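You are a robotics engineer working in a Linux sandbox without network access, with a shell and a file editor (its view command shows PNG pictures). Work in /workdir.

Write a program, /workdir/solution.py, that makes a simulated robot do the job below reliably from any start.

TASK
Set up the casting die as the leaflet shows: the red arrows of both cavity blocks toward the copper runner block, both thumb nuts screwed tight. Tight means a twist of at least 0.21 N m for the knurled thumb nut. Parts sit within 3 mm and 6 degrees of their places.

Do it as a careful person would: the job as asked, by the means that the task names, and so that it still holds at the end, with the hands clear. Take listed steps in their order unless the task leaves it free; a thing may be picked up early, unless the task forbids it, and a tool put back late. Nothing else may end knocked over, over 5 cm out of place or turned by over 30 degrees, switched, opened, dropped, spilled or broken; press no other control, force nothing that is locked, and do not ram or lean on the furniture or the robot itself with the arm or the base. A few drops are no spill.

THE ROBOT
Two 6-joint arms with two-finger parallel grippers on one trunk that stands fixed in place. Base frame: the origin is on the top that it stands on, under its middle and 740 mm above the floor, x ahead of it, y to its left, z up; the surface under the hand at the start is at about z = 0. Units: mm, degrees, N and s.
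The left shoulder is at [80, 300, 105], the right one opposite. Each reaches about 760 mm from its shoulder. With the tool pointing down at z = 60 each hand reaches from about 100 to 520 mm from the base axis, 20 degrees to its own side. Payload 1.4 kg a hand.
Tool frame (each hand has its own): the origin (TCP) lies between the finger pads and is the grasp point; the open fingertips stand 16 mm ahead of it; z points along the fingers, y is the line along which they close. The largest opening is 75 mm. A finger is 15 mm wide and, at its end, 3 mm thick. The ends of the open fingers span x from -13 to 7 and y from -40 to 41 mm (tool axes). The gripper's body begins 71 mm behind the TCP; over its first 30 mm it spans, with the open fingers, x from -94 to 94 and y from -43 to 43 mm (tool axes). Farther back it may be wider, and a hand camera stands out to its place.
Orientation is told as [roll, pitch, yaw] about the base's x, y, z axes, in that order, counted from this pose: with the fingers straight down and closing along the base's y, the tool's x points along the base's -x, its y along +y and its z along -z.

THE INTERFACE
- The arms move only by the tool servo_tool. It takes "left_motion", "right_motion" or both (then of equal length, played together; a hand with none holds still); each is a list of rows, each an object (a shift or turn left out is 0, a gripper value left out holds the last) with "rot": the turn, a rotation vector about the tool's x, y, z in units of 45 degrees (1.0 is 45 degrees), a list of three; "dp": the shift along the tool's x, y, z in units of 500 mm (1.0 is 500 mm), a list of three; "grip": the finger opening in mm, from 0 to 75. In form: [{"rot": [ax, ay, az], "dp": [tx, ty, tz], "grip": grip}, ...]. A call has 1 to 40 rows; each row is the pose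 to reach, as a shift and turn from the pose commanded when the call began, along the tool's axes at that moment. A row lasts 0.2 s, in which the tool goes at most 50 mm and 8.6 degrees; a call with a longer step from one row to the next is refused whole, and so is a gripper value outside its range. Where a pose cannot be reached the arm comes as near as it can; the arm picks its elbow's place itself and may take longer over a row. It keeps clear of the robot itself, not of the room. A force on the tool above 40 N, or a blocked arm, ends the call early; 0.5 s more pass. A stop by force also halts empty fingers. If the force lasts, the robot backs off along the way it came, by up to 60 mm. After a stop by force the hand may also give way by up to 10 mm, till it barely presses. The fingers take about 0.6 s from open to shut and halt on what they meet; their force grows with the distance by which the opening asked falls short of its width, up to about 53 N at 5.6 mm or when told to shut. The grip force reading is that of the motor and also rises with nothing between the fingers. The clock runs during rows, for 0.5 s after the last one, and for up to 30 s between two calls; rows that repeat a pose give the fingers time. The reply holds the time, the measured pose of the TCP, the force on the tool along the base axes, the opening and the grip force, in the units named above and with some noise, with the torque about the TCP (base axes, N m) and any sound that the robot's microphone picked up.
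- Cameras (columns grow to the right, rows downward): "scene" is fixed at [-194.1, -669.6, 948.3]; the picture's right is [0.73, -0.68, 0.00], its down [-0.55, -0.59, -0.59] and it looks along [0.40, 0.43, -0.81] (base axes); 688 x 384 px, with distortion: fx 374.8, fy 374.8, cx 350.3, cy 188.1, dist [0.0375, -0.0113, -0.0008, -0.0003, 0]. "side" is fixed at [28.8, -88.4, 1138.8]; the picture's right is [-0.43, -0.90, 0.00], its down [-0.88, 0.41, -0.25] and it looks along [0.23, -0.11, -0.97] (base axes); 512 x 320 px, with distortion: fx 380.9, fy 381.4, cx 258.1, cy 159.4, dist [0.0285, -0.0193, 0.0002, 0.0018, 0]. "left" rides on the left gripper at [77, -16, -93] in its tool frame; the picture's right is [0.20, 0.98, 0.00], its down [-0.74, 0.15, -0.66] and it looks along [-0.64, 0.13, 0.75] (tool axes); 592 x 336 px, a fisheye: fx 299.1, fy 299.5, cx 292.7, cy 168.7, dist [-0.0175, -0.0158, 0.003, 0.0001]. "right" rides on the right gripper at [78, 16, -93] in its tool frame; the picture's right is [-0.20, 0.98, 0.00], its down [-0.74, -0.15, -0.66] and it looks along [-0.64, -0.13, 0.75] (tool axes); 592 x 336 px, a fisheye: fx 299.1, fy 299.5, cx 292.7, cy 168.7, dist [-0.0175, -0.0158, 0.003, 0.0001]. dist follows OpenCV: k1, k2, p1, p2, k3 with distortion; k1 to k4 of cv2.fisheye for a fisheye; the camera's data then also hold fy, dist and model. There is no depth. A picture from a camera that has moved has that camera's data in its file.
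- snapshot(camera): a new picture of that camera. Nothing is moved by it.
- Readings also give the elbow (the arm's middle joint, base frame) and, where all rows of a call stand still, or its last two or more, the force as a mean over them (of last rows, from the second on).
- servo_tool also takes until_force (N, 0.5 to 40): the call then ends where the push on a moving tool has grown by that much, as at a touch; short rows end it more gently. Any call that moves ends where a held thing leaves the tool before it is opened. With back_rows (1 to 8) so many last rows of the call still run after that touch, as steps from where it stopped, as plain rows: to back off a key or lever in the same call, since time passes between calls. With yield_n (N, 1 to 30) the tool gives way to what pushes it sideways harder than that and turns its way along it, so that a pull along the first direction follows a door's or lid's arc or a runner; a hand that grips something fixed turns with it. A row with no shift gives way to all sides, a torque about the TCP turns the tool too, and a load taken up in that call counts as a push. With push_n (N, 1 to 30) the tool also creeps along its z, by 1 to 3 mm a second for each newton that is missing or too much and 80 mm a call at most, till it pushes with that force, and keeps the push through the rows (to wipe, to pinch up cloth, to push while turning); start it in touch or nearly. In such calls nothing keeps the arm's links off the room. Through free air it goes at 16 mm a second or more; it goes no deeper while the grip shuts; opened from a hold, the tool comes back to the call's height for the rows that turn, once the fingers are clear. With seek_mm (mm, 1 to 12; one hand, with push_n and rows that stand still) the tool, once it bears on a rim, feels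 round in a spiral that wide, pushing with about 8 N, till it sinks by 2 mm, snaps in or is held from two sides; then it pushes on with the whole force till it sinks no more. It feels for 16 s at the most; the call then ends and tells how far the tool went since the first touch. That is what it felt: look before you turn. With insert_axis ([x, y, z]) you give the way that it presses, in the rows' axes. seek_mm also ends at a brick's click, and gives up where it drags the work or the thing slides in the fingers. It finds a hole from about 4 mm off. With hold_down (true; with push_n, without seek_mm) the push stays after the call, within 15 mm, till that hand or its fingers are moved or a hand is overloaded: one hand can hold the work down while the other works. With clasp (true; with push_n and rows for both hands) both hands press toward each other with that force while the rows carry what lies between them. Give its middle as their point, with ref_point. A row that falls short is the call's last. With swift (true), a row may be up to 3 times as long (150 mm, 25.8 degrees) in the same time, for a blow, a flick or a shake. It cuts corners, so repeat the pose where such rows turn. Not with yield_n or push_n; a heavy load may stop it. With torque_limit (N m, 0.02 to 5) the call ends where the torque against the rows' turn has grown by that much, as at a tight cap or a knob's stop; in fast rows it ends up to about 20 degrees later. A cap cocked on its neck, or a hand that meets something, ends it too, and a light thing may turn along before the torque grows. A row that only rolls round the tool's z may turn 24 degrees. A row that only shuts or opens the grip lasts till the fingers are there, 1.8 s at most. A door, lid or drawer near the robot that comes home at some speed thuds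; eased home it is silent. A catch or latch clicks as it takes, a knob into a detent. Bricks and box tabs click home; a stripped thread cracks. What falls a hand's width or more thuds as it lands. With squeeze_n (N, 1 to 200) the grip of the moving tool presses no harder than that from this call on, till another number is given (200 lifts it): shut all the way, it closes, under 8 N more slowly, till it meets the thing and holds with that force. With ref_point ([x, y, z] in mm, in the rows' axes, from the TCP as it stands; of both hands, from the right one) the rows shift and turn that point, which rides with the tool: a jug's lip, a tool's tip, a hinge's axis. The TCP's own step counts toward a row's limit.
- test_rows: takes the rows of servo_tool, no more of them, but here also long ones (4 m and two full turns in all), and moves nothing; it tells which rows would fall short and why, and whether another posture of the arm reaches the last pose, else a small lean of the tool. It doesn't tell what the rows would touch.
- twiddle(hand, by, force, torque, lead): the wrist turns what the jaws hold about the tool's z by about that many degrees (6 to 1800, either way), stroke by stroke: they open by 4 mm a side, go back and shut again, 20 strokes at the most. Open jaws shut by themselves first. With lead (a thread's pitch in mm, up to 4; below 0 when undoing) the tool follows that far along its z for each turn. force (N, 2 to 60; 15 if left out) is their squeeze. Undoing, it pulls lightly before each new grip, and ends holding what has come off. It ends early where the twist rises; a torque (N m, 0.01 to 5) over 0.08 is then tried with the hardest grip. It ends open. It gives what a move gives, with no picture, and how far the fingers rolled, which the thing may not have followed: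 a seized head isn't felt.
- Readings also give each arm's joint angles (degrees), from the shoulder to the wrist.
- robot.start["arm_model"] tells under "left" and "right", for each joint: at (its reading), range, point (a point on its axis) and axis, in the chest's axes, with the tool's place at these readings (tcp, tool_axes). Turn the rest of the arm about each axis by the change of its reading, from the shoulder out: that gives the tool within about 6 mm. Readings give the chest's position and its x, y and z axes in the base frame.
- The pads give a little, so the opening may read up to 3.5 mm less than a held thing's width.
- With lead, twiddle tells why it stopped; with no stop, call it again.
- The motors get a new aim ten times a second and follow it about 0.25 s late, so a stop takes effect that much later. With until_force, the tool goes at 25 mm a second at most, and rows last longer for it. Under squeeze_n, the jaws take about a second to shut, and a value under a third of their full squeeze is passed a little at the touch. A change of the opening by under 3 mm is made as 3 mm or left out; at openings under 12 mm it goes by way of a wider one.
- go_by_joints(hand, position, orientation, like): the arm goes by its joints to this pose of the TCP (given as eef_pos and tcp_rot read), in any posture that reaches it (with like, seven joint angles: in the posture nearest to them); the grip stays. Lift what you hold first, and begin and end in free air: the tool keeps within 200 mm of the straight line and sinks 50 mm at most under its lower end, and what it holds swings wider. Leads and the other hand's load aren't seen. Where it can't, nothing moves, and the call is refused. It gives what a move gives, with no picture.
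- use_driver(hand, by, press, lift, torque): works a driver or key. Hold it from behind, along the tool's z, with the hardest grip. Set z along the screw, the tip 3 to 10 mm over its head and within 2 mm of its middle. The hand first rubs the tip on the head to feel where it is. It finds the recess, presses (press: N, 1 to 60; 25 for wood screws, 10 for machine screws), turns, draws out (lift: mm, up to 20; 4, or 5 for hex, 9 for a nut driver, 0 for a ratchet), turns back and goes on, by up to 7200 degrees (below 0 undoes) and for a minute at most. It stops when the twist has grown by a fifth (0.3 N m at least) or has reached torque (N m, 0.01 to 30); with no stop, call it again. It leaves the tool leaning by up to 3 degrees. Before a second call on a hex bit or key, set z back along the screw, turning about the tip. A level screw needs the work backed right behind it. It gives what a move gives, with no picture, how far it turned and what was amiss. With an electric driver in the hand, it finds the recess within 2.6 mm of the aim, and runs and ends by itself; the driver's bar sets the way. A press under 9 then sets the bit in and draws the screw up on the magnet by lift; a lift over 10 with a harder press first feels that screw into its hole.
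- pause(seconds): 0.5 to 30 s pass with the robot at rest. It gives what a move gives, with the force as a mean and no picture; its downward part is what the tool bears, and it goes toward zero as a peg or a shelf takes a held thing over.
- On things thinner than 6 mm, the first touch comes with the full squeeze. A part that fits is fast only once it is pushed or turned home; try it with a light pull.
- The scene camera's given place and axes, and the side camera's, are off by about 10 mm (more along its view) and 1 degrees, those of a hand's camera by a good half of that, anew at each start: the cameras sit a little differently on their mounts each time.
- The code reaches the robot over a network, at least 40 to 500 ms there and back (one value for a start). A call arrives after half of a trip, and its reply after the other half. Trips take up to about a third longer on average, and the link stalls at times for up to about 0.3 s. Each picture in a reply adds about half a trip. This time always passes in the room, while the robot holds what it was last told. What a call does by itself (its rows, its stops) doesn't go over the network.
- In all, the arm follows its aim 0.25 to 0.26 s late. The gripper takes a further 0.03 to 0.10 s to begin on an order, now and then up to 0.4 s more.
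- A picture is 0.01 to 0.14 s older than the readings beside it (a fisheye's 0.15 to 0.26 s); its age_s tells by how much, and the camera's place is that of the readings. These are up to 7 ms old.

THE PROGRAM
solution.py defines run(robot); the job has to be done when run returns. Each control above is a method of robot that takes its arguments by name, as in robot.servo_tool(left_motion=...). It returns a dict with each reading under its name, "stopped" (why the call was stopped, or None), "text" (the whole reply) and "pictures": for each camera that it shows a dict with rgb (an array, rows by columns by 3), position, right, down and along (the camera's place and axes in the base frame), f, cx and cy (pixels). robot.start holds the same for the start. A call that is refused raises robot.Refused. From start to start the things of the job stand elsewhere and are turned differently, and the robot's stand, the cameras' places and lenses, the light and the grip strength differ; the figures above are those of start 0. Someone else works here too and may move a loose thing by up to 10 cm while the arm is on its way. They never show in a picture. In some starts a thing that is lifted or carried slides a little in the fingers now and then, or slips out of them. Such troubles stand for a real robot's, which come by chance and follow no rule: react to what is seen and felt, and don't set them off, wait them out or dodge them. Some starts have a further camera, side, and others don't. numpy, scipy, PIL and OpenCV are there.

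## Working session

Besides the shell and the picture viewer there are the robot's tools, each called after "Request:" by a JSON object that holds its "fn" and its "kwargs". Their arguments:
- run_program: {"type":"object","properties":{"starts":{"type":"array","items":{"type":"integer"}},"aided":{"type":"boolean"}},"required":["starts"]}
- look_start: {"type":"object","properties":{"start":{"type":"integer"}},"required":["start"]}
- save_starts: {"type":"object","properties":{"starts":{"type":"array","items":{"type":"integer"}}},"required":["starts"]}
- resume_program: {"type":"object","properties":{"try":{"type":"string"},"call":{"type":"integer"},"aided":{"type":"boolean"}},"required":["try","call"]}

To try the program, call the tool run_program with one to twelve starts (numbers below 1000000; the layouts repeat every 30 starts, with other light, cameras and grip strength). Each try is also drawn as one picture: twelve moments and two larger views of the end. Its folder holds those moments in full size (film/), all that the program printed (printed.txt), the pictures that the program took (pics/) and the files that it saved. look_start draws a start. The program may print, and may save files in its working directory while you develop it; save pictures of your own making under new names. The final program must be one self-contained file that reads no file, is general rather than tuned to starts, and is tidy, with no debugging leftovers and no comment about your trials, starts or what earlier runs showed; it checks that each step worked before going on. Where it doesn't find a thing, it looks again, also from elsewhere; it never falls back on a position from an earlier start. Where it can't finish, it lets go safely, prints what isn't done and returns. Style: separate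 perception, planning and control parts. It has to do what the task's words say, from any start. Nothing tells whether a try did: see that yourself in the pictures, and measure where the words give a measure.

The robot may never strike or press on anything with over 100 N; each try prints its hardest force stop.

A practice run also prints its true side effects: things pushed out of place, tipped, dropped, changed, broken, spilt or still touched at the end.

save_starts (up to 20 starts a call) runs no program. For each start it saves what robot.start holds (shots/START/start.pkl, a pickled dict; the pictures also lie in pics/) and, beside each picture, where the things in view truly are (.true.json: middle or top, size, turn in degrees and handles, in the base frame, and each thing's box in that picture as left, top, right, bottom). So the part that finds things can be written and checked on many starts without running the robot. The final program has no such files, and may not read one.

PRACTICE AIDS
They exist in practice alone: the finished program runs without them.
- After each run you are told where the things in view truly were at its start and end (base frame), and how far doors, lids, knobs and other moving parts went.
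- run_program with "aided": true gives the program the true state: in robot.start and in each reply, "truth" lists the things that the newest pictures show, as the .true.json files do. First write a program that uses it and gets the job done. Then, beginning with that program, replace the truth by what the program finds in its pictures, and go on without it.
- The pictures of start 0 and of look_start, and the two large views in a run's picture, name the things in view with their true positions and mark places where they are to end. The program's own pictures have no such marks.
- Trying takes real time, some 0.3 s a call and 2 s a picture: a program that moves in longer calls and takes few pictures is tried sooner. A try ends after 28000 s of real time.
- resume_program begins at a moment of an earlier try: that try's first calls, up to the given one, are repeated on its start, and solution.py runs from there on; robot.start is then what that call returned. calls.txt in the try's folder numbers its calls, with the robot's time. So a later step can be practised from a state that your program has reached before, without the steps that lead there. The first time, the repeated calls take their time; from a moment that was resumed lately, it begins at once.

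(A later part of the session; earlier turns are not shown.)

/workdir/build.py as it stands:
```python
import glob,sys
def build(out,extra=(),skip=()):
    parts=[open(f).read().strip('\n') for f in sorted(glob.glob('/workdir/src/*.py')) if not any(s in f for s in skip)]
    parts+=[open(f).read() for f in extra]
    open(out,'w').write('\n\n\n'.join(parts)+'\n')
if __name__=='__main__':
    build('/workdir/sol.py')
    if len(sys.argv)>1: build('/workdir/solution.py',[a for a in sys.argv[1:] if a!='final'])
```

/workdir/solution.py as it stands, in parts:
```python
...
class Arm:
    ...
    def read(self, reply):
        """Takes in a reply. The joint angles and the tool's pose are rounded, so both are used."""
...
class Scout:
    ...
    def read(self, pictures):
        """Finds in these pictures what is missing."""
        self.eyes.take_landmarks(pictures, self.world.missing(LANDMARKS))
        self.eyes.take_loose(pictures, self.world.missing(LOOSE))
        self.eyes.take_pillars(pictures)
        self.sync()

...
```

```bash
cd /workdir && cat src/22_shapes.py src/30_picture.py src/32_match.py
```

```text
# ======================================================================================
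# Models: the parts and the hand
# ======================================================================================


class Shape:
    """Edges to match in pictures, and convex solids that hide edges and stand in the way."""

    def __init__(self):
        self.points, self.tangents = np.zeros((0, 3)), np.zeros((0, 3))
        self.flanks = np.zeros((0, 5))
        self.solids, self.pieces = [], []
        self.corners = np.zeros((0, 3))

    def line(self, start, end, spacing=2.5):
        start, end = np.array(start, float), np.array(end, float)
        count = max(2, round(length(end - start) / spacing))
        points = start + np.outer((np.arange(count) + 0.5) / count, end - start)
        self.points = np.vstack([self.points, points])
        self.tangents = np.vstack([self.tangents, np.tile((end - start) / length(end - start), (count, 1))])

    def loop(self, corners, spacing=2.5):
        for start, end in zip(corners, corners[1:] + corners[:1]):
            self.line(start, end, spacing)

    def rectangle(self, x0, x1, half_width, z, spacing=2.5):
        self.loop([(x0, -half_width, z), (x1, -half_width, z), (x1, half_width, z), (x0, half_width, z)], spacing)

    def circle(self, radius, z, x=0.0, y=0.0):
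        angles = np.linspace(0, 2 * np.pi, max(12, round(radius * 2.5)), endpoint=False)
        cos, sin, zero = np.cos(angles), np.sin(angles), np.zeros(len(angles))
        self.points = np.vstack([self.points, np.column_stack([x + radius * cos, y + radius * sin, zero + z])])
        self.tangents = np.vstack([self.tangents, np.column_stack([-sin, cos, zero])])

    def solid(self, corners):
        self.solids.append(np.unique(ConvexHull(corners).equations.round(5), axis=0))
        self.pieces.append(np.array(corners, float))
        self.corners = np.vstack([self.corners, corners])

    def box(self, x0, x1, y0, y1, z0, z1):
        self.solid(list(itertools.product((x0, x1), (y0, y1), (z0, z1))))

    def block(self, half_length, half_width, height, spacing=2.5):
        """The twelve edges of a block."""
        self.rectangle(-half_length, half_length, half_width, height, spacing)
        self.rectangle(-half_length, half_length, half_width, 0, spacing * 1.5)
        for x, y in itertools.product((-half_length, half_length), (-half_width, half_width)):
            self.line((x, y, 0), (x, y, height), spacing)

    def frame(self, half_length, half_width, slot_length, slot_width, z0, z1):
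        """The four solid walls round a slot."""
        for side in (1, -1):
            self.box(side * slot_length, side * half_length, -half_width, half_width, z0, z1)
            self.box(-half_length, half_length, side * slot_width, side * half_width, z0, z1)

    def drum(self, radius, z0, z1, x=0.0, y=0.0, top_radius=None):
        """A solid of revolution, whose outline in a picture depends on where it is seen from."""
        top_radius = top_radius or radius
        count = max(2, round((z1 - z0) / 3))
        for share in (np.arange(count) + 0.5) / count:
            flank = (x, y, z0 + (z1 - z0) * share, radius + (top_radius - radius) * share,
                     (top_radius - radius) / (z1 - z0))
            self.flanks = np.vstack([self.flanks, flank])
        self.solid([(*(r * heading(angle) + (x, y)), z)
                    for angle in range(0, 360, 24) for r, z in ((radius, z0), (top_radius, z1))])

    def edges(self, eye):
        """Points and directions of the edges and outlines that are in sight from `eye`."""
        x, y, z, radius, slope = self.flanks.T
        toward = np.arctan2(eye[1] - y, eye[0] - x)
        aside = np.arccos(np.clip((radius + slope * (eye[2] - z)) / np.hypot(eye[0] - x, eye[1] - y), -1, 1))
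        points, tangents = [self.points], [self.tangents]
        for angle in (toward + aside, toward - aside):
            cos, sin = np.cos(angle), np.sin(angle)
            points.append(np.column_stack([x + radius * cos, y + radius * sin, z]))
            tangents.append(np.column_stack([slope * cos, slope * sin, np.ones(len(z))]))
        points, tangents = np.vstack(points), np.vstack(tangents)
        seen = ~self.hides(points, eye)
        return points[seen], tangents[seen]

    def hides(self, points, eye, grown=-0.15):
        hidden = np.zeros(len(points), bool)
        for planes in self.solids:
            outside = points @ planes[:, :3].T + planes[:, 3] - grown
            rate = (eye - points) @ planes[:, :3].T
            crossing = -outside / np.where(np.abs(rate) < 1e-9, 1e-9, rate)
            enters = np.where(rate < 0, crossing, 0).max(axis=1).clip(0)
            leaves = np.where(rate >= 0, crossing, 1).min(axis=1).clip(None, 1)
            hidden |= enters < leaves
        return hidden

    def distance(self, points):
        """A lower bound of each point's distance from the solids; below 0 inside."""
        return np.min([(points @ planes[:, :3].T + planes[:, 3]).max(axis=1) for planes in self.solids], axis=0)

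    @cached_property
    def probes(self):
        """Points spread over the solids' surfaces."""
        points = [self.corners]
        for corners in self.pieces:
            for a, b in {tuple(sorted(pair)) for face in ConvexHull(corners).simplices
                         for pair in itertools.combinations(face, 2)}:
                points.append(np.linspace(corners[a], corners[b], 2 + int(length(corners[a] - corners[b]) / 9)))
        points = np.vstack(points)
        return points[np.unique(np.round(points / 5), axis=0, return_index=True)[1]]

    @cached_property
    def bounds(self):
        return self.corners.min(axis=0), self.corners.max(axis=0)

    def nearest(self, points, limit):
        """The least distance of these points from the solids, or `limit` if that is less."""
        near = points[np.all((points > self.bounds[0] - limit) & (points < self.bounds[1] + limit), axis=1)]
        return min(limit, self.distance(near).min()) if len(near) else limit


STUD_X, STUD_TOP, PILLAR_X = 97.0, 90.0, 120.0
STAND_HOLES, STAND_FLOOR = (-85.0, -35.0, 35.0, 85.0), 4.0


def bolster_shape():
    shape = Shape()
    shape.block(135, 45, 22, spacing=5)
    shape.rectangle(-84.85, 84.85, 25.4, 22, spacing=4)
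    shape.rectangle(-14.45, 14.45, 25.4, 10, spacing=5)
    shape.frame(135, 45, 84.85, 25.4, 0, 22)
    shape.box(-135, 135, -45, 45, 0, 10)
    for side in (1, -1):
        shape.rectangle(side * 14.45, side * 84.85, 25.4, 16, spacing=5)
        shape.box(side * 14.45, side * 84.85, -45, 45, 0, 16)
        shape.circle(5.3, 22, x=side * PILLAR_X)
        shape.drum(3.9, 22, STUD_TOP - 1, x=side * STUD_X)
    return shape


def stand_shape():
    shape = Shape()
    shape.block(110, 26, 22, spacing=5)
    shape.box(-110, 110, -26, 26, 0, 22)
    return shape


def plate_shape():
    shape = Shape()
    shape.block(132, 26, 12, spacing=5)
    shape.box(-132, 132, -26, 26, 0, 12)
    shape.circle(8.2, 12)
    for side in (1, -1):
        shape.circle(5.3, 12, x=side * PILLAR_X)
        shape.circle(4.8, 12, x=side * STUD_X)
    return shape


def copper_shape():
    shape = Shape()
    shape.block(14, 25, 38)
    shape.circle(4.6, 38)
    shape.box(-14, 14, -25, 25, 0, 38)
    return shape


ARROW_SPOTS = np.array([[28.0, 16.5, 20.0], [28.0, -16.5, 20.0]])


def cavity_shape():
    shape = Shape()
    shape.block(34.9, 24.7, 20)
    shape.rectangle(-19, 19, 8, 17.8)
    shape.frame(34.9, 24.7, 19, 8, 0, 17.8)
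    shape.frame(34.9, 24.7, 25, 16, 0, 20)
    shape.box(-34.9, 34.9, -24.7, 24.7, 0, 12)
    return shape


def core_shape():
    shape = Shape()
    shape.rectangle(-18.7, 18.7, 7.7, 0)
    shape.rectangle(-18.7, 18.7, 7.7, 17.5)
    shape.rectangle(-17.2, 17.2, 6.2, 19)
    for x, y in itertools.product((-18.7, 18.7), (-7.7, 7.7)):
        shape.line((x, y, 0), (x, y, 17.5))
    shape.solid([(sx * x, sy * y, z) for sx in (1, -1) for sy in (1, -1)
                 for x, y, z in ((18.7, 7.7, 0), (18.7, 7.7, 17.5), (17.2, 6.2, 19))])
    return shape


def cover_shape():
    shape = Shape()
    shape.block(34.55, 24.9, 12)
    shape.rectangle(-19.2, 19.2, 8.2, 12)
    shape.rectangle(-19.2, 19.2, 8.2, 0)
    shape.frame(34.55, 24.9, 19.2, 8.2, 0, 12)
    return shape


def turned_shape(steps, bore):
    """A round part from its steps (radius, foot, top, radius at the top) and the radius of its mouth."""
    shape = Shape()
    for radius, z0, z1, top_radius in steps:
        shape.drum(radius, z0, z1, top_radius=top_radius)
    for radius, z in {(r, z) for r0, z0, z1, r1 in steps for r, z in ((r0, z0), (r1, z1))}:
        shape.circle(radius, z)
    if bore:
        shape.circle(bore, steps[-1][2])
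    return shape


OPEN, FINGERTIP = 75.0, 15.7
FINGER_BACK = np.array([[6.67, 2.88, 15.36], [6.81, 7.55, -11.87], [6.91, 25.95, -56.09]])
FINGER_PAD = np.array([[6.58, 0.05, 15.75], [-4.35, -0.04, 15.6], [-17.18, 0.02, 1.8], [-72.06, 3.55, -59.98]])


def finger_shape(gap, eye):
    """The two fingers in the tool's frame, with the edges of their outlines as seen from `eye`."""
    shape = Shape()
    for side in (1, -1):
        back, pad = ((points + (0, gap / 2, 0)) * (1, side, 1) for points in (FINGER_BACK, FINGER_PAD))
        outline = [*back[::-1], *(pad if side * eye[1] < gap / 2 - 4 else pad[:1])]
        for start, end in zip(outline, outline[1:]):
            shape.line(start + (end - start) * 0.05, end - (end - start) * 0.05, spacing=4)
        for corners in ([(6.7, 3, FINGERTIP), (-4.4, 3, FINGERTIP), (6.8, 7.6, -12), (-30, 7.6, -12)],
                        [(6.8, 7.6, -12), (-30, 7.6, -12), (7, 27, -55), (7, 27, -70), (-80, 27, -70)]):
            corners = np.vstack([corners, np.array(corners) * (1, 0, 1)])
            shape.solid((corners + (0, gap / 2, 0)) * (1, side, 1))
    shape.box(-94, 20, -70, 70, -101, -68)
    return shape


@lru_cache
def hand_shape(gap):
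    """The fingers, the gripper's body and its camera."""
    shape = Shape()
    for corners in finger_shape(gap, (0, 0, 0)).pieces[:-1]:
        shape.solid(corners)
    shape.box(-94, 20, -50, 50, -140, -71)
    shape.box(20, 98, -43, 43, -140, -71)
    return shape


def trunk_shape(feet):
    """The robot's mast and the feet of its arms."""
    shape = Shape()
    shape.drum(62, 0, 60)
    shape.drum(42, 60, 115)
    shape.solid([(*(32 * heading(angle) + (x, 0)), z) for angle in range(0, 360, 45) for x, z in ((0, 115), (-70, 400))])
    for x, y, _ in feet:
        shape.box(x - 36, x + 36, y - 100, y + 100, 0, 6)
        shape.drum(36, 0, 120, x, y)
    return shape
# ======================================================================================
# Perception: pictures
# ======================================================================================


def camera_pose(data):
    return from_axes(data["position"], [data["right"], data["down"], data["along"]])


class Picture:
    """A picture of a hand's fisheye camera, with the arm's posture when it was taken."""

    def __init__(self, data, side, posture, gap):
        self.side, self.posture, self.gap = side, posture, gap
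        self.focal, self.centre = np.array([data["f"], data["fy"]]), np.array([data["cx"], data["cy"]])
        self.lens = data["dist"]
        self.rgb = data["rgb"].astype(np.float32)
        self.height, self.width = self.rgb.shape[:2]
        self.light = (self.rgb / 255) ** 2.2
        self.tone = cv2.GaussianBlur(np.sqrt(self.rgb + 10) * 20, (0, 0), 0.6)
        self.rim = np.ones((self.height, self.width), np.uint8)
        cv2.circle(self.rim, tuple(self.centre.astype(int).tolist()), 298, 0, -1)
        self.rim[:3] = self.rim[-3:] = self.rim[:, :3] = self.rim[:, -3:] = 1
        self.blind = self.rim > 0

    def bend(self, angle):
        square = np.minimum(angle * angle, 2.2)
        return 1 + square * (self.lens[0] + square * (self.lens[1] + square * (self.lens[2] + square * self.lens[3])))

    def project(self, points):
        aside = np.hypot(points[..., 0], points[..., 1]) + 1e-9
        angle = np.arctan2(aside, points[..., 2])
        return points[..., :2] * (angle * self.bend(angle) / aside)[..., None] * self.focal + self.centre

    def rays(self, pixels):
        offsets = (np.asarray(pixels, float) - self.centre) / self.focal
        angle = bent = np.linalg.norm(offsets, axis=-1) + 1e-9
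        for _ in range(6):
            angle = bent / self.bend(angle)
        return np.concatenate([offsets * (np.sin(angle) / bent)[..., None], np.cos(angle)[..., None]], axis=-1)

    def sample(self, image, pixels, method=cv2.INTER_LINEAR):
        return cv2.remap(image, pixels.astype(np.float32), None, method, borderMode=cv2.BORDER_REPLICATE)

    def lookup(self, image, pixels):
        columns, rows = np.moveaxis(np.round(pixels).astype(int), -1, 0)
        return image[rows.clip(0, self.height - 1), columns.clip(0, self.width - 1)]

    def shows(self, pixels):
        return ~self.lookup(self.blind, pixels)

    def silhouette(self, shape, view):
        """The pixels that a shape covers."""
        mask = np.zeros_like(self.rim)
        for corners in shape.pieces:
            points = apply(view, corners)
            rays = points[:, :2] / np.maximum(points[:, 2:], 5)
            outline = points[ConvexHull(rays).vertices]
            shares = np.linspace(0, 1, 8, endpoint=False)[None, :, None]
            outline = outline[:, None] * (1 - shares) + np.roll(outline, -1, axis=0)[:, None] * shares
            cv2.fillPoly(mask, [np.round(self.project(outline.reshape(-1, 3)) * 8).astype(np.int32)], 1, shift=3)
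        return mask

    def colours(self, grey):
        """Masks of the colours, told against the bench's wood; `grey` marks pixels known to be grey."""
        red, green, blue = np.moveaxis(np.log(cv2.GaussianBlur(self.rgb, (0, 0), 0.8) + 6), -1, 0)
        warmth, tint = red - blue, green - (red + blue) / 2
        neutral = np.median(warmth[grey])
        wood = ~self.blind & (np.abs(warmth - neutral - 0.35) < 0.17) & (green > 4.3)
        if wood.sum() < 500:
            wood = ~self.blind
        warmth, tint, light = (channel - np.median(channel[wood]) for channel in (warmth, tint, green))
        cool, warm = warmth < -0.15, warmth > 0.22
        grey = cool & (warmth > -0.8)
        masks = {
            "wood": ~cool & ~warm & (np.abs(tint) < 0.04) & (light > -0.9) & (light < 0.45),
            "blue": warmth < -0.8,
            "grey": grey,
            "pale": grey & (light > -0.55),
            "dark": (cool | (light < -1.0)) & ~warm & (light < -0.3) & (warmth > -0.95),
            "brown": ~cool & (tint < -0.04) & (light < -0.3) & (warmth < 0.45),
            "copper": warm & (tint < 0.1 * warmth),
            "brass": warm & (tint > 0.1 * warmth),
            "red": (tint < -0.12) & (warmth > 0),
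        }
        glint = (self.rgb[..., 0] > 225) & (light > 0.3)
        for metal in ("brass", "copper"):
            masks[metal] = grown_into(masks[metal], glint | (~cool & (tint > 0.04) & (metal == "brass")))
        return {name: mask & ~self.blind for name, mask in masks.items()}


def grown_into(mask, more):
    """The mask with those patches of `more` that touch it."""
    _, labels = cv2.connectedComponents(cv2.dilate((mask | more).astype(np.uint8), np.ones((3, 3))))
    return np.isin(labels, np.unique(labels[mask])) & (cv2.morphologyEx(
        (mask | more).astype(np.uint8), cv2.MORPH_CLOSE, np.ones((3, 3))) > 0)
# ======================================================================================
# Perception: matching a shape to a picture's edges
# ======================================================================================


@dataclass
class Match:
    """A shape's pose in the camera's frame, and how well the picture bears it out."""
    view: np.ndarray
    information: np.ndarray
    pull: np.ndarray
    support: float
    seen: float
    count: int


class Edges:
    """The edges of a shape that a picture shows, and how they move with the shape's pose."""

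    def __init__(self, picture, shape, view, blockers):
        self.picture = picture
        points, tangents = shape.edges(inverse(view)[:3, 3])
        total = len(points)
        seen = picture.shows(picture.project(apply(view, points)))
        for other, other_view in blockers:
            if seen.any():
                relative = apply(inverse(other_view) @ view, points[seen])
                seen[seen] = ~other.hides(relative, inverse(other_view)[:3, 3], grown=-0.3)
        points, tangents = points[seen], tangents[seen]
        self.count, self.seen = len(points), len(points) / max(total, 1)
        self.pixels = picture.project(apply(view, points))
        slopes = np.stack([picture.project(apply(view, points + step)) - self.pixels for step in np.eye(3) * 0.1], 2) * 10
        along = np.einsum("nij,nj->ni", slopes, tangents)
        stretch = np.linalg.norm(along, axis=1) + 1e-9
        self.along = along / stretch[:, None]
        self.across = self.along[:, ::-1] * (1, -1)
        gradient = np.einsum("ni,nij->nj", self.across, slopes)
        self.jacobian = np.hstack([gradient, np.cross(points, gradient) * RAD])
        self.tolerance = np.hypot(0.62, 0.22 * np.linalg.norm(gradient, axis=1))
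        self.worth = np.clip(stretch * 2.5 / 4, 0, 1)

    def profiles(self, image, steps, offsets=0.0):
        across = (np.reshape(offsets, (-1, 1)) + steps)[..., None] * self.across[:, None]
        return sum(self.picture.sample(image, (self.pixels + k * self.along)[:, None] + across, cv2.INTER_CUBIC)
                   for k in (-1, 0, 1)) / 3

    def strengths(self, reach):
        """How much each place across each edge looks like an edge, in half pixels."""
        steps = np.arange(-np.ceil(reach) - 1, np.ceil(reach) + 1.25, 0.5)
        profile = self.profiles(self.picture.tone, steps)
        contrast = np.linalg.norm(profile[:, 2:] - profile[:, :-2], axis=2) / 3 ** 0.5
        peaks = (contrast[:, 1:-1] >= contrast[:, 2:]) & (contrast[:, 1:-1] > contrast[:, :-2])
        return steps[2:-2], np.where(peaks, contrast[:, 1:-1] ** 2 / (contrast[:, 1:-1] ** 2 + 6.0 ** 2), 0)

    def nearest(self, reach):
        """The offset and the strength of the likeliest edge; it is centred in linear light."""
        steps, strengths = self.strengths(reach)
        best = (strengths * np.exp(-0.5 * (steps / (0.6 * reach)) ** 2)).argmax(axis=1)
        offsets, fine = steps[best], np.arange(-2.5, 2.75, 0.5)
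        profile = self.profiles(self.picture.light, fine, offsets)
        rise = profile[:, 2:] - profile[:, :-2]
        rise = np.maximum((rise * rise[:, 4:5]).sum(axis=2), 0) ** 2
        centre = np.zeros(self.count)
        for _ in range(3):
            weights = rise * np.exp(-0.5 * ((fine[1:-1] - centre[:, None]) / 1.3) ** 2)
            centre = weights @ fine[1:-1] / (weights.sum(axis=1) + 1e-20)
        return offsets + centre, strengths[np.arange(self.count), best]

    def spread(self, covariance):
        """How many pixels the edges may be off."""
        return np.sqrt(np.percentile(np.einsum("ni,ij,nj->n", self.jacobian, covariance, self.jacobian), 90))

    def search(self, covariance, most=24.0):
        """The twist that lays the most edges on edges, by narrowing down a cloud of guesses."""
        random = np.random.default_rng(0)
        reach = min(most, 3 * self.spread(covariance) + 2)
        steps, strengths = self.strengths(reach)
        root, stiffness = np.linalg.cholesky(covariance), np.linalg.inv(covariance)
        guesses = random.normal(size=(1200, 6)) @ root.T
        for tolerance in np.geomspace(max(reach / 5, 1.0), 0.7, 5):
            near = np.exp(-0.5 * ((steps[:, None] - steps) / tolerance) ** 2)
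            scores = np.pad((strengths[:, :, None] * near.astype(np.float32)).max(axis=1), ((0, 0), (1, 1)))
            places = np.round((guesses @ self.jacobian.T - steps[0]) * 2 + 1).astype(int).clip(0, len(steps) + 1)
            merit = scores[np.arange(self.count), places] @ self.worth / self.worth.sum()
            merit -= 0.004 * np.einsum("ni,ij,nj->n", guesses, stiffness, guesses)
            best = guesses[np.argsort(-merit)[:50]]
            scatter = np.linalg.cholesky(0.5 * np.cov(best.T) + 1e-4 * covariance)
            guesses = np.vstack([best, np.repeat(best, 15, axis=0) + random.normal(size=(750, 6)) @ scatter.T])
        return best[0]


def match_shape(picture, shape, expected, covariance, blockers=(), start=None, within=None):
    """Fits a shape that is expected at a pose in the camera's frame; None if too little of it shows.

    With `start` no search is needed; `within` says that the outline is right to so many pixels.
    """
    covariance = covariance + np.eye(6) * 1e-4
    view = expected if start is None else start
    edges = Edges(picture, shape, view, blockers)
    if edges.count < 12:
        return None
    stiffness = np.linalg.inv(covariance)
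    doubt = covariance
    if within:
        doubt = np.linalg.inv(stiffness + edges.jacobian.T @ edges.jacobian / edges.count / within ** 2)
    if start is None and edges.spread(doubt) > 0.9:
        view = view @ from_twist(edges.search(doubt))
    for reach in (3.0, 2.0, 2.0):
        edges = Edges(picture, shape, view, blockers)
        if edges.count < 12:
            return None
        offsets, strengths = edges.nearest(reach)
        prior, step = to_twist(inverse(view) @ expected), np.zeros(6)
        for _ in range(4):
            misfit = offsets - edges.jacobian @ step
            weights = edges.worth * strengths / (1 + (misfit / (reach / 4)) ** 2) ** 2
            weights = weights / edges.tolerance ** 2 / (1 + weights.sum() / 150)
            information = edges.jacobian.T @ (edges.jacobian * weights[:, None])
            pull = edges.jacobian.T @ (weights * offsets)
            step = np.linalg.solve(information + stiffness, pull + stiffness @ prior)
        view = view @ from_twist(step)
    support = (strengths * np.exp(-0.5 * (misfit / edges.tolerance) ** 2)) @ edges.worth / edges.worth.sum()
    return Match(view, information, pull - information @ step, support, edges.seen, edges.count)
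```

```bash
cd /workdir && cat src/36_finder.py src/38_eyes.py src/39_bench.py; cat ed.py t20.py
```

```text
# ======================================================================================
# Perception: finding things that are not followed yet
# ======================================================================================


@dataclass
class Sighting:
    kind: Kind
    rest: tuple
    pose: np.ndarray
    score: float
    picture: Picture
    match: Match

    @property
    def middle(self):
        return apply(self.pose, self.kind.middle)


def on_level(camera, rays, z):
    """Where rays given in the camera's frame meet a level plane."""
    rays = rays @ camera[:3, :3].T
    return camera[:2, 3] + rays[..., :2] * ((z - camera[2, 3]) / np.minimum(rays[..., 2], -0.05))[..., None]


def patches(mask, least=25):
    """The outlines of a mask's connected patches."""
    mask = cv2.morphologyEx(mask.astype(np.uint8), cv2.MORPH_CLOSE, np.ones((3, 3)))
    contours, _ = cv2.findContours(cv2.morphologyEx(mask, cv2.MORPH_OPEN, np.ones((2, 2))),
                                   cv2.RETR_EXTERNAL, cv2.CHAIN_APPROX_NONE)
    return [contour for contour in contours if cv2.contourArea(contour) >= least]


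def shadow_of(kind, pose, eye, level):
    """The outline that a thing throws on a level plane as seen from `eye`."""
    corners = apply(pose, kind.shape.corners[kind.shape.corners[:, 2] <= kind.size[2] + 0.1])
    points = eye[:2] + (corners[:, :2] - eye[:2]) * ((level - eye[2]) / (corners[:, 2:] - eye[2]))
    return cv2.convexHull(points.astype(np.float32))[:, 0]


def place_outline(picture, camera, colours, patch, kind, rest, floor):
    """Slides and turns a thing's outline over a patch of its colour: the best pose and its score, or None."""
    eye, level = camera[:3, 3], floor + kind.size[2] / 2
    border = on_level(camera, picture.rays(patch[:, 0]), level)
    middle = (border.min(axis=0) + border.max(axis=0)) / 2
    area = cv2.contourArea(shadow_of(kind, kind.resting(rest, *middle, 0, floor), eye, level))
    if length(middle - eye[:2]) > 2.2 * (eye[2] - level) or not 0.3 < cv2.contourArea(border.astype(np.float32)) / area < 3.5:
        return None

    cell = area ** 0.5 / 18
    reach = int((length(kind.size) * 0.5 + kind.size[2] * 0.6) / cell) + 4
    low, high = border.min(axis=0) - reach * cell, border.max(axis=0) + reach * cell
    grid = np.stack(np.meshgrid(*(np.arange(a, b, cell) for a, b in zip(low, high)), [level]), axis=-1)[:, :, 0]
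    pixels = picture.project(apply(inverse(camera), grid))
    filled = cv2.drawContours(colours[kind.colour].astype(np.uint8), [patch], 0, 1, -1) > 0
    inside = picture.sample(np.select([filled, colours["wood"], picture.blind], [1, -1, 0], -0.2).astype(np.float32), pixels)
    outside = picture.sample(np.select([filled, colours["wood"], picture.blind], [-1, 1, 0], 0.5).astype(np.float32), pixels)

    upright = rest == (0, 0)
    yaws = [0.0] if kind.round and upright else np.arange(0, 360 if kind.round else 180, 4 if kind in LANDMARKS else 12)
    best = (0.0, None)
    for yaw in yaws:
        outline = (shadow_of(kind, kind.resting(rest, *middle, yaw, floor), eye, level) - middle) / cell + reach
        core = cv2.fillConvexPoly(np.zeros((2 * reach + 1,) * 2, np.float32), (outline * 16 + 0.5).astype(np.int32), 1, shift=4)
        ring = cv2.dilate(core, np.ones((7, 7))) - core
        scores = (cv2.matchTemplate(inside, core / core.sum(), cv2.TM_CCORR)
                  + cv2.matchTemplate(outside, ring / max(ring.sum(), 1), cv2.TM_CCORR)) / 2
        _, score, _, place = cv2.minMaxLoc(scores)
        if score > best[0]:
            best = (score, kind.resting(rest, *(low + (np.array(place) + reach) * cell), yaw, floor))
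    return best if best[0] > 0.4 else None
# ======================================================================================
# Perception: keeping the world up to date
# ======================================================================================


def backed(sightings):
    """Each sighting with its score raised by the best two that agree with it from other pictures."""
    for sighting in sightings:
        others = sorted((other.score for other in sightings
                         if other.kind is sighting.kind and other.rest == sighting.rest and other.picture is not sighting.picture
                         and length(other.middle - sighting.middle) < 9), reverse=True)
        yield sighting, sighting.score + 0.25 * sum(others[:2])


class Eyes:
    """Reads pictures into the world."""

    def __init__(self, world):
        self.world = world

    def enter(self, picture):
        """Sets the world to the picture's posture and blinds the pixels that the fingers cover."""
        world, side = self.world, picture.side
        world.set_posture(side, *picture.posture)
        view = world.view(side, world.fingers[side])[0]
        fingers = picture.silhouette(finger_shape(picture.gap, inverse(view)[:3, 3]), view)
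        picture.blind = (cv2.dilate(fingers, np.ones((5, 5))) | picture.rim) > 0
        picture.grey = (cv2.erode(fingers, np.ones((9, 9))) > picture.rim)

    def find_fingers(self, picture):
        """Learns from the fingers' outlines how the camera sits on the hand."""
        world, side = self.world, picture.side
        world.set_posture(side, *picture.posture)
        picture.blind = picture.rim > 0
        picture.blind[285:] = True
        view, covariance = world.expect(side, world.fingers[side])
        shape = finger_shape(picture.gap, inverse(view)[:3, 3])
        shape.solids = []
        start = view
        for scale in (1.0, 0.2):
            start = start @ from_twist(Edges(picture, shape, start, ()).search(covariance * scale, 45))
        world.absorb(side, world.fingers[side], match_shape(picture, shape, view, covariance, start=start))

    def blockers(self, picture, view, kind, body=None):
        """The followed bodies that may hide a part of a thing, with their poses in the camera's frame."""
        camera = inverse(self.world.camera(picture.side)[0])
        middle, found = apply(view, kind.middle), []
        for other in self.world.bodies:
            other_view = camera @ self.world.pose(other)
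            centre = apply(other_view, other.kind.middle)
            share = np.clip(centre @ middle / (middle @ middle), 0, 1)
            if other is not body and length(centre - share * middle) < (length(kind.size) + length(other.kind.size)) / 2:
                found.append((other.kind.shape, other_view))
        return found

    def match(self, picture, body):
        """Matches a body where it is expected, and farther round if that fits badly; None if it hardly shows."""
        best = None
        for leeway in (0, 0.9):
            view, covariance = self.world.expect(picture.side, body, leeway)
            middle = apply(view, body.kind.middle)
            if middle[2] < 0.3 * length(middle) or length(middle) > 520:
                return None
            match = match_shape(picture, body.kind.shape, view, covariance, self.blockers(picture, view, body.kind, body))
            if match and (match.seen > 0.3 or match.count > 40) and (not best or match.support > best.support + 0.08):
                best = match
            if not best or best.support > 0.66:
                break
        return best

    def follow(self, picture, bodies):
        """Takes in where the picture shows these bodies. Returns whether it does, for each that it ought to show."""
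        shown = {}
        for body in bodies:
            match = self.match(picture, body)
            if match:
                shown[body] = match.support > body.kind.least_support and self.world.absorb(picture.side, body, match)
                if shown[body] and body.kind is CAVITY and not body.fitted and body.parent is None:
                    self.read_arrows(picture, body)
        return shown

    def sight(self, picture, kinds):
        """Everything in the picture that may be a thing of these kinds."""
        camera, colours = self.world.camera(picture.side)[0], picture.colours(picture.grey)
        sightings = []
        for kind in kinds:
            for patch, rest in itertools.product(patches(colours[kind.colour]), kind.rests):
                floor = self.floor_under(picture, camera, patch, kind)
                placed = place_outline(picture, camera, colours, patch, kind, rest, floor)
                if placed:
                    view, covariance = self.world.expect_at(picture.side, kind, placed[1])
                    match = match_shape(picture, kind.shape, view, covariance, within=4 if kind in LANDMARKS else 2)
                    if match:
                        sightings.append(Sighting(kind, rest, placed[1], placed[0] * match.support, picture, match))
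        return sightings

    def floor_under(self, picture, camera, patch, kind):
        """The height of what a thing stands on: the bench, or the plate if that still lies there."""
        for plate in self.world.of_kind(PLATE):
            if kind in LOOSE and plate.parent is None:
                z = PLATE.size[2] + kind.size[2] * 0.6
                spot = on_level(camera, picture.rays(patch[:, 0].mean(axis=0)), z)
                if np.all(np.abs(apply(inverse(self.world.pose(plate)), (*spot, z))[:2]) < np.array(PLATE.size[:2]) / 2):
                    return PLATE.size[2]
        return 0.0

    def take_landmarks(self, pictures, kinds):
        """Starts following the big things, best sightings first; they also reveal the arms' errors."""
        world, sightings, first = self.world, [], not self.world.bodies
        for picture in pictures if kinds else []:
            self.enter(picture)
            sightings += self.sight(picture, kinds)
        for sighting in sorted(sightings, key=lambda sighting: -sighting.match.support * sighting.match.seen):
            if sighting.match.support > 0.58 and sighting.match.seen > 0.5:
                self.enter(sighting.picture)
                self.confirm((world.of_kind(sighting.kind) or [world.add(sighting.kind, sighting.pose)])[0], sighting)
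        if first:
            world.loosen(4)
            for picture in pictures:
                self.enter(picture)
                self.follow(picture, world.bodies)

    def confirm(self, body, sighting):
        """Takes a sighting in as one of this body, which may be followed half a turn round."""
        match = sighting.match
        if not body.kind.round and abs(wrap(yaw_of(sighting.pose) - yaw_of(self.world.pose(body)))) > 90:
            flip = adjoint(turn(z=180))
            match = replace(match, view=match.view @ turn(z=180), information=flip.T @ match.information @ flip,
                            pull=flip.T @ match.pull)
        self.world.absorb(sighting.picture.side, body, match)

    def take_loose(self, pictures, kinds):
        """Adds the missing bodies of these kinds that the pictures show best."""
        world, sightings = self.world, []
        for picture in pictures:
            self.enter(picture)
            sightings += [sighting for sighting in self.sight(picture, kinds) if not self.on_robot(sighting.middle)]
        for sighting, backing in sorted(backed(sightings), key=lambda pair: -pair[1]):
            if backing > 0.42 and world.missing([sighting.kind]) and self.vacant(sighting):
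                self.enter(sighting.picture)
                self.confirm(world.add(sighting.kind, sighting.pose), sighting)

    def on_robot(self, point):
        return length(point[:2]) < 55 or any(chain.radius(point) < 55 for chain in self.world.chains.values())

    def vacant(self, sighting, but=None):
        """Whether no followed body is where this thing was sighted."""
        for body in self.world.bodies:
            local = apply(inverse(self.world.pose(body)), sighting.middle)
            room = 0 if body.kind is PLATE else min(sighting.kind.size[:2]) * 0.3
            if body is not but and ConvexHull(body.kind.shape.corners[:, :2]).equations.dot((*local[:2], 1)).max() < room \
                    and local[2] < body.kind.size[2] + 2 + 3 * room:
                return False
        return True

    def take_pillars(self, pictures):
        """Looks into each hole of the stand for the pillars that are still missing."""
        world = self.world
        for stand in world.of_kind(STAND) if world.missing([PILLAR]) else []:
            spots = [world.pose(stand) @ shift(x, 0, STAND_FLOOR) for x in STAND_HOLES]
            supports = [[] for _ in spots]
            for picture in pictures:
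                self.enter(picture)
                view, covariance = world.expect(picture.side, stand)
                for x, support in zip(STAND_HOLES, supports):
                    spot = shift(x, 0, STAND_FLOOR)
                    carry = adjoint(inverse(spot))
                    doubt = carry @ covariance @ carry.T + doubt_about(PILLAR, spot, IN_STAND)
                    match = match_shape(picture, PILLAR.shape, view @ spot, doubt, [(STAND.shape, view)])
                    if match and match.seen > 0.5 and length(match.view[:3, 3]) < 420:
                        support.append(match.support)
            scores = [np.sum(support) / (len(support) + 0.3) for support in supports]
            for index in np.argsort(scores)[::-1]:
                taken = any(length((world.pose(body) - spots[index])[:3, 3]) < 20 for body in world.of_kind(PILLAR))
                if scores[index] > 0.24 and not taken and world.missing([PILLAR]):
                    world.add(PILLAR, spots[index], stand, IN_STAND)

    def read_arrows(self, picture, body):
        """Votes on which end of a cavity block its red arrows are at, and turns its frame to them."""
        view = self.world.view(picture.side, body)[0]
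        redness = cv2.GaussianBlur(np.log((picture.rgb[..., 0] + 6) / (picture.rgb[..., 1] + 6)), (0, 0), 1.0)
        top = CAVITY.shape.points * (0.8, 0.8, 0) + (0, 0, CAVITY.size[2])
        plain = np.median(picture.lookup(redness, picture.project(apply(view, top))))
        for end in (1, -1):
            pixels = picture.project(apply(view, ARROW_SPOTS * (end, 1, 1)))
            red = (picture.lookup(redness, pixels) - plain > 0.15)[picture.shows(pixels)]
            body.arrow_votes += end * (2 * red.sum() - len(red))
        if body.arrow_votes < 0:
            self.world.flip(body)
            body.arrow_votes *= -1
class Bench:
    """A map of where the bench's wood shows, and of where something stands that is not followed."""

    CELL = 10.0

    def __init__(self):
        self.xs, self.ys = np.arange(-250, 850, self.CELL), np.arange(-1100, 1100, self.CELL)
        self.cells = np.stack(np.meshgrid(self.xs, self.ys, [0.0], indexing="ij"), axis=-1)[:, :, 0]
        self.wood = np.zeros(self.cells.shape[:2], bool)
        self.other, self.top = np.zeros_like(self.wood), np.zeros_like(self.wood)
        self.heights = np.zeros(self.wood.shape)
        self.ahead, self.right, self.left = 450.0, -420.0, 420.0

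    def forget(self):
        self.wood[:] = self.other[:] = False

    def take(self, picture, world):
        camera = inverse(world.camera(picture.side)[0])
        covered = picture.blind.astype(np.uint8)
        for body in world.bodies:
            view = camera @ world.pose(body)
            if view[2, 3] > 0.3 * length(view[:3, 3]):
                covered |= picture.silhouette(body.kind.shape, view)
        covered = cv2.dilate(covered, np.ones((7, 7))) > 0
        wood = cv2.medianBlur(picture.colours(picture.grey)["wood"].astype(np.uint8), 5) > 0
        points = apply(camera, self.cells)
        pixels = picture.project(points)
        seen = (np.linalg.norm(points, axis=2) < 620) & ~picture.lookup(covered, pixels)
        self.wood |= seen & picture.lookup(wood, pixels)
        self.other |= seen & ~picture.lookup(wood, pixels)
        self.top = cv2.morphologyEx(self.wood.astype(np.uint8), cv2.MORPH_OPEN, np.ones((3, 3))) > 0
        if self.top.any():
            x, y, _ = self.cells[self.top].T
            self.ahead = max(np.percentile(x, 99.5), 450)
            self.right, self.left = min(np.percentile(y, 0.3), -420), max(np.percentile(y, 99.7), 420)

    def find_clutter(self, world):
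        """Gives what is neither wood nor followed a height; the wider it is, the higher it may be."""
        clutter = self.other & ~self.wood
        for foot, reach in [(chain.foot, (60, 125)) for chain in world.chains.values()] + [(np.zeros(3), (70, 70))]:
            clutter &= np.any(np.abs(self.cells - foot)[..., :2] > reach, axis=2)
        clutter[self.xs < 100] = False
        clutter = cv2.morphologyEx(clutter.astype(np.uint8), cv2.MORPH_OPEN, np.ones((2, 2)))
        clutter = cv2.morphologyEx(clutter, cv2.MORPH_CLOSE, np.ones((4, 4))) * (clutter | ~self.top)
        depth = cv2.distanceTransform(clutter, cv2.DIST_L2, 3) * self.CELL
        self.heights = np.where(clutter, np.minimum(10 + 2.2 * depth, 330), 0)

    def index(self, points):
        return tuple(np.round((points[..., axis] - values[0]) / self.CELL).astype(int).clip(0, len(values) - 1)
                     for axis, values in enumerate((self.xs, self.ys)))

    def room(self, points):
        """How far points are from the walls behind and beside the bench, and from unknown things on it."""
        heights = self.heights[self.index(points)]
        over = np.where(heights > 0, points[:, 2] - heights, np.inf)
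        return min(over.min(), self.ahead - points[:, 0].max() + 10, points[:, 1].min() - self.right + 10,
                   self.left - points[:, 1].max() + 10)

    def bare(self, radius):
        """The places round which the wood shows for so far."""
        wood = cv2.morphologyEx(self.wood.astype(np.uint8), cv2.MORPH_CLOSE, np.ones((2, 2)))
        return self.cells[cv2.distanceTransform(wood, cv2.DIST_L2, 3) * self.CELL > radius]
import os;os.chdir('/workdir')
import glob
def F(k): return glob.glob(f'src/{k}*')[0] if not os.path.exists(k) else k
def sub(f,a,b):
    f=F(f);s=open(f).read();assert a in s,(f,a);open(f,'w').write(s.replace(a,b))
def between(f,a,b,new):
    f=F(f);s=open(f).read();i=s.index(a);j=s.index(b,i+1) if b else len(s);open(f,'w').write(s[:i]+new+s[j:])
from t15 import *
def fake(s):
    st=pickle.load(open(f'shots/{s}/start.pkl','rb'));arms,W=setup(st)
    T={}
    for f in sorted(glob.glob(f'shots/{s}/pics/*true.json')):
        for t in json.load(open(f))['things']: T[(t['name'],tuple(t['centre']))]=t
    for t in T.values():
        k=NAME[t['name']];pose=shift(*t['centre'])@turn(z=t['yaw'])@turn(y=t['tilt'] if t['tilt']>10 else 0)@shift(*-k.middle)
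        if k is BOLSTER: pose[2,3]=0
        if k is STAND: pose[2,3]=0
        W.add(k,pose)
    if not W.of_kind(BOLSTER): W.add(BOLSTER,flat(*pickle.load(open('v/bol.pkl','rb'))[s],-90))
    if not W.of_kind(STAND) and len(W.of_kind(PILLAR))==2:
        a,b=sorted((W.pose(x)[:3,3] for x in W.of_kind(PILLAR)),key=lambda p:p[0]);d=(b-a)/length(b-a)
        W.add(STAND,flat(*(a+85*d)[:2],np.arctan2(d[1],d[0])/RAD))
    bo=W.pose(W.of_kind(BOLSTER)[0])[:3,3]
    B=Bench();d=B.cells-bo;B.wood=(abs(d[...,1])<700)&(d[...,0]<435)&(d[...,0]>-395);B.other=~B.wood
    leaf=(abs(d[...,1])<200)&(d[...,0]>225);B.wood&=~leaf;B.other|=leaf;B.top=B.wood;B.find_clutter(W);B.ahead=bo[0]+435;B.left=bo[1]+700;B.right=bo[1]-700
    for a in arms.values(): W.set_posture(a.side,a.chain.solve(a.chain.polar(0,170,150)),np.zeros(6))
    return arms,W,B
if __name__=='__main__':
  for s in map(int,sys.argv[1:]):
    arms,W,B=fake(s);P=Planner(W,B);out=[];t=time.time()
    for seats in leaflet():
        for i in range(6):
            free=[x for x in seats if not x.body];bodies=[b for b in W.of_kind(seats[0].kind) if not b.fitted]
            if not free or not bodies: break
            m=P.next_move(bodies,free)
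            if not m: out.append('FAIL '+seats[0].kind.name);break
            sp=Space(W,B,m.side,{m.body:None});pose=W.pose(m.body)
            q0=W.solve(m.side,shift(z=lift_for(m.body))@pose@m.grasp)
            q1=W.solve(m.side,(m.goal@shift(*m.seat.lane[0]) if m.seat else shift(z=lift_for(m.body))@m.goal)@m.spin@m.grasp)
            r=sp.route(q0,q1,m.width,(m.body.kind.shape,inverse(m.grasp)))
            pitch=180-tilt_of(m.grasp)
            if r is None or len(r)>3 or not m.seat or pitch>15 or m.cost>11: out.append(f"{m.body.kind.name.split()[-2][:3]}{m.body.kind.name.split()[-1][:3]}:{m.side[0]}p{pitch:.0f}c{m.cost:.0f}"+('' if m.seat else 'R')+('NOROUTE' if r is None else 'D' if len(r)>3 else ''))
            W.put(m.body,m.goal)
            if m.seat: m.seat.body=m.body;m.body.fitted=True
    print(s,len(W.bodies),round(time.time()-t),' '.join(out),flush=True)
```

```bash
cd /workdir && python3 build.py dev/rec.py dev/dbg.py && python3 -c "import ast;ast.parse(open('solution.py').read())"
```

```text
(no output)
```

Request:
{"fn": "run_program", "kwargs": {"starts": [0,1,2,5]}}

```text
start 0: the program ran to its end; ended at 918 s after 371 calls; force stops 0; side effects: none; picture: runs/028_start0/film.png
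truly, at the start (base frame, mm): copper runner block middle [453.0, 148.0, 19.0], turned -128.0 degrees; cavity block middle [116.0, 35.0, 10.0], turned -134.0 degrees; slot core middle [176.0, -165.0, 10.0], turned 108.0 degrees; cover block middle [289.0, 75.0, 6.0], turned -130.0 degrees; thick washer middle [132.0, 109.0, 6.0], turned -5.0 degrees; cavity block middle [335.0, -363.0, 10.0], turned -98.0 degrees; slot core middle [179.0, -675.0, 10.0], turned 140.0 degrees; cover block middle [181.0, -315.0, 6.0], turned -87.0 degrees; thick washer middle [227.0, -579.0, 6.0], turned 31.0 degrees; guide pillar middle [125.0, -462.0, 35.0], turned -89.0 degrees; guide pillar middle [174.0, -462.0, 35.0], turned -89.0 degrees; clamp plate middle [435.0, -146.0, 6.0], turned -87.0 degrees; sprue bush middle [484.0, -377.0, 12.0], turned -4.0 degrees; pouring cone middle [387.0, -278.0, 18.0], turned 3.0 degrees; knurled thumb nut middle [122.0, -53.0, 7.0], turned 122.0 degrees; knurled thumb nut middle [293.0, -552.0, 7.0], turned -122.0 degrees
truly, at the end (base frame, mm): copper runner block middle [285.0, -160.0, 29.0], turned 90.0 degrees; cavity block middle [285.0, -110.0, 26.0], turned -90.0 degrees; slot core middle [286.0, -208.0, 38.0], turned 90.0 degrees; cover block middle [289.0, 75.0, 6.0], turned -130.0 degrees; thick washer middle [132.0, 109.0, 6.0], turned -5.0 degrees; cavity block middle [285.0, -209.0, 26.0], turned 90.0 degrees; slot core middle [285.0, -111.0, 38.0], turned -90.0 degrees; cover block middle [181.0, -315.0, 6.0], turned -87.0 degrees; thick washer middle [227.0, -579.0, 6.0], turned 31.0 degrees; guide pillar middle [125.0, -462.0, 35.0], turned -89.0 degrees; guide pillar middle [174.0, -462.0, 35.0], turned -89.0 degrees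; clamp plate middle [435.0, -146.0, 6.0], turned -87.0 degrees; sprue bush middle [484.0, -377.0, 12.0], turned -4.0 degrees; pouring cone middle [387.0, -278.0, 18.0], turned 3.0 degrees; knurled thumb nut middle [122.0, -53.0, 7.0], turned 122.0 degrees; knurled thumb nut middle [293.0, -552.0, 7.0], turned -122.0 degrees
Trouble: the copper runner block doesn't go in
  at 130
The slot core isn't seen in its seat
Trouble: the fingers closed to 0.0 mm on the cover block
  at 290
Trouble: the fingers closed to 0.0 mm on the cover block
  at 303
Trouble: the fingers closed to 0.0 mm on the cover block
  at 316
Trouble: the fingers closed to 0.0 mm on the cover block
  at 329
Trouble: the fingers closed to 0.0 mm on the cover block
  at 342
Trouble: the fingers closed to 0.0 mm on the cover block
  at 355
Trouble: the fingers closed to 0.0 mm on the cover block
Stopped: the fingers closed to 0.0 mm on the cover block
Not done: cover block not in place, cover block not in place, guide pillar not in place, guide pillar not in place, clamp plate not in place, sprue bush not in place, pouring cone not in place, thick washer not in place, thick washer not in place, thumb nut not in place, thumb nut not in place, thumb nut not tight, thumb nut not tight
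cpu 41 calls 371

start 1: the program ran to its end; ended at 2504 s after 772 calls; force stops 0; side effects: none; picture: runs/028_start1/film.png
truly, at the start (base frame, mm): copper runner block middle [484.0, 273.0, 19.0], turned 47.0 degrees; cavity block middle [136.0, 31.0, 10.0], turned 99.0 degrees; slot core middle [241.0, 356.0, 10.0], turned -88.0 degrees; cover block middle [133.0, -86.0, 6.0], turned -136.0 degrees; thick washer middle [289.0, 301.0, 6.0], turned 78.0 degrees; cavity block middle [274.0, -348.0, 10.0], turned -77.0 degrees; slot core middle [454.0, -184.0, 10.0], turned -73.0 degrees; cover block middle [152.0, -213.0, 6.0], turned 54.0 degrees; thick washer middle [378.0, -294.0, 6.0], turned -66.0 degrees; guide pillar middle [265.0, -440.0, 35.0], turned -114.0 degrees; guide pillar middle [311.0, -460.0, 35.0], turned -114.0 degrees; clamp plate middle [422.0, 65.0, 6.0], turned 81.0 degrees; sprue bush middle [367.0, -144.0, 12.0], turned 50.0 degrees; pouring cone middle [451.0, -330.0, 18.0], turned 121.0 degrees; knurled thumb nut middle [191.0, 121.0, 7.0], turned -100.0 degrees; knurled thumb nut middle [151.0, -487.0, 7.0], turned 11.0 degrees
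truly, at the end (base frame, mm): copper runner block middle [285.0, -60.0, 29.0], turned 90.0 degrees; cavity block middle [285.0, -109.0, 26.0], turned 90.0 degrees; slot core middle [284.0, -10.0, 38.0], turned 90.0 degrees; cover block middle [284.0, -109.0, 42.0], turned -90.0 degrees; thick washer middle [285.0, 37.0, 66.0], turned -14.0 degrees; cavity block middle [285.0, -10.0, 26.0], turned -90.0 degrees; slot core middle [284.0, -109.0, 38.0], turned 90.0 degrees; cover block middle [284.0, -10.0, 42.0], turned 90.0 degrees; thick washer middle [285.0, -156.0, 66.0], turned -6.0 degrees; guide pillar middle [285.0, -180.0, 37.0], turned -180.0 degrees; clamp plate middle [284.0, -59.0, 54.0], turned 90.0 degrees; sprue bush middle [285.0, -59.0, 60.0], turned 77.0 degrees; pouring cone middle [285.0, -59.0, 82.0], turned -179.0 degrees; knurled thumb nut middle [285.0, 37.0, 79.0], turned -48.0 degrees; knurled thumb nut middle [285.0, -157.0, 79.0], turned 96.0 degrees; wooden pin stand middle [343.0, -474.0, 11.0], turned -114.0 degrees
Trouble: the thumb nut isn't where it was
  at 562
The die is set up.
cpu 73 calls 772

start 2: the program ran to its end; ended at 812 s after 302 calls; force stops 0; side effects: none; picture: runs/028_start2/film.png
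truly, at the start (base frame, mm): copper runner block middle [504.0, 234.0, 19.0], turned 27.0 degrees; cavity block middle [284.0, 311.0, 10.0], turned -145.0 degrees; slot core middle [273.0, 43.0, 10.0], turned -86.0 degrees; cover block middle [94.0, -143.0, 6.0], turned -32.0 degrees; thick washer middle [227.0, 155.0, 6.0], turned 12.0 degrees; cavity block middle [322.0, -389.0, 10.0], turned -95.0 degrees; slot core middle [473.0, -343.0, 10.0], turned 92.0 degrees; cover block middle [435.0, -472.0, 6.0], turned -61.0 degrees; thick washer middle [370.0, -167.0, 6.0], turned -124.0 degrees; guide pillar middle [165.0, -594.0, 35.0], turned -64.0 degrees; guide pillar middle [210.0, -572.0, 35.0], turned -64.0 degrees; clamp plate middle [460.0, -124.0, 6.0], turned -90.0 degrees; sprue bush middle [494.0, -445.0, 12.0], turned -123.0 degrees; pouring cone middle [163.0, -428.0, 18.0], turned 131.0 degrees; knurled thumb nut middle [377.0, 128.0, 7.0], turned -141.0 degrees; knurled thumb nut middle [207.0, -213.0, 7.0], turned 171.0 degrees
truly, at the end (base frame, mm): copper runner block middle [285.0, -160.0, 29.0], turned 90.0 degrees; cavity block middle [285.0, -110.0, 26.0], turned -90.0 degrees; slot core middle [285.0, -110.0, 38.0], turned -90.0 degrees; cover block middle [94.0, -143.0, 6.0], turned -32.0 degrees; thick washer middle [227.0, 155.0, 6.0], turned 12.0 degrees; cavity block middle [285.0, -209.0, 26.0], turned 90.0 degrees; slot core middle [285.0, -209.0, 38.0], turned 90.0 degrees; cover block middle [435.0, -472.0, 6.0], turned -61.0 degrees; thick washer middle [370.0, -167.0, 6.0], turned -124.0 degrees; guide pillar middle [165.0, -594.0, 35.0], turned -64.0 degrees; guide pillar middle [210.0, -572.0, 35.0], turned -64.0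 degrees; clamp plate middle [460.0, -124.0, 6.0], turned -90.0 degrees; sprue bush middle [494.0, -445.0, 12.0], turned -123.0 degrees; pouring cone middle [163.0, -428.0, 18.0], turned 131.0 degrees; knurled thumb nut middle [377.0, 128.0, 7.0], turned -141.0 degrees; knurled thumb nut middle [207.0, -213.0, 7.0], turned 171.0 degrees
Trouble: the fingers closed to 0.0 mm on the cover block
  at 220
Trouble: the fingers closed to 0.0 mm on the cover block
  at 233
Trouble: the fingers closed to 0.0 mm on the cover block
  at 246
Trouble: the fingers closed to 0.0 mm on the cover block
  at 259
Trouble: the fingers closed to 0.0 mm on the cover block
  at 272
Trouble: the fingers closed to 0.0 mm on the cover block
  at 285
Trouble: the fingers closed to 0.0 mm on the cover block
Stopped: the fingers closed to 0.0 mm on the cover block
Not done: cover block not in place, cover block not in place, guide pillar not in place, guide pillar not in place, clamp plate not in place, sprue bush not in place, pouring cone not in place, thick washer not in place, thick washer not in place, thumb nut not in place, thumb nut not in place, thumb nut not tight, thumb nut not tight
cpu 37 calls 302

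start 5: the program ran to its end; ended at 2291 s after 694 calls; force stops 0; side effects: none; picture: runs/028_start5/film.png
truly, at the start (base frame, mm): copper runner block middle [428.0, 117.0, 19.0], turned 116.0 degrees; cavity block middle [179.0, 68.0, 10.0], turned 162.0 degrees; slot core middle [159.0, -185.0, 10.0], turned 132.0 degrees; cover block middle [125.0, -95.0, 6.0], turned -10.0 degrees; thick washer middle [381.0, 4.0, 6.0], turned 153.0 degrees; cavity block middle [345.0, -487.0, 10.0], turned -38.0 degrees; slot core middle [430.0, -505.0, 10.0], turned 73.0 degrees; cover block middle [215.0, -773.0, 6.0], turned -61.0 degrees; thick washer middle [144.0, -387.0, 6.0], turned 106.0 degrees; guide pillar middle [245.0, -665.0, 35.0], turned -90.0 degrees; guide pillar middle [295.0, -665.0, 35.0], turned -90.0 degrees; clamp plate middle [413.0, -231.0, 6.0], turned -84.0 degrees; sprue bush middle [392.0, -739.0, 12.0], turned 68.0 degrees; pouring cone middle [143.0, -579.0, 18.0], turned -57.0 degrees; knurled thumb nut middle [251.0, -69.0, 7.0], turned -111.0 degrees; knurled thumb nut middle [124.0, -505.0, 7.0], turned -23.0 degrees
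truly, at the end (base frame, mm): copper runner block middle [285.0, -260.0, 29.0], turned 90.0 degrees; cavity block middle [285.0, -211.0, 26.0], turned -90.0 degrees; slot core middle [285.0, -210.0, 38.0], turned 90.0 degrees; cover block middle [285.0, -210.0, 42.0], turned 90.0 degrees; thick washer middle [285.0, -163.0, 66.0], turned -131.0 degrees; cavity block middle [285.0, -309.0, 26.0], turned 90.0 degrees; slot core middle [284.0, -309.0, 38.0], turned 90.0 degrees; cover block middle [284.0, -309.0, 42.0], turned -90.0 degrees; thick washer middle [285.0, -358.0, 66.0], turned 17.0 degrees; guide pillar middle [285.0, -380.0, 37.0], turned -14.0 degrees; clamp plate middle [285.0, -259.0, 54.0], turned -90.0 degrees; sprue bush middle [285.0, -259.0, 60.0], turned 174.0 degrees; pouring cone middle [285.0, -260.0, 82.0], turned 18.0 degrees; knurled thumb nut middle [285.0, -163.0, 79.0], turned -162.0 degrees; knurled thumb nut middle [285.0, -357.0, 79.0], turned -23.0 degrees; die bolster middle [285.0, -260.0, 45.0], turned -90.0 degrees
Trouble: the cavity block isn't where it was
  at 80
Trouble: the right arm can't reach a pose
  at 88
The die is set up.
cpu 69 calls 694
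```

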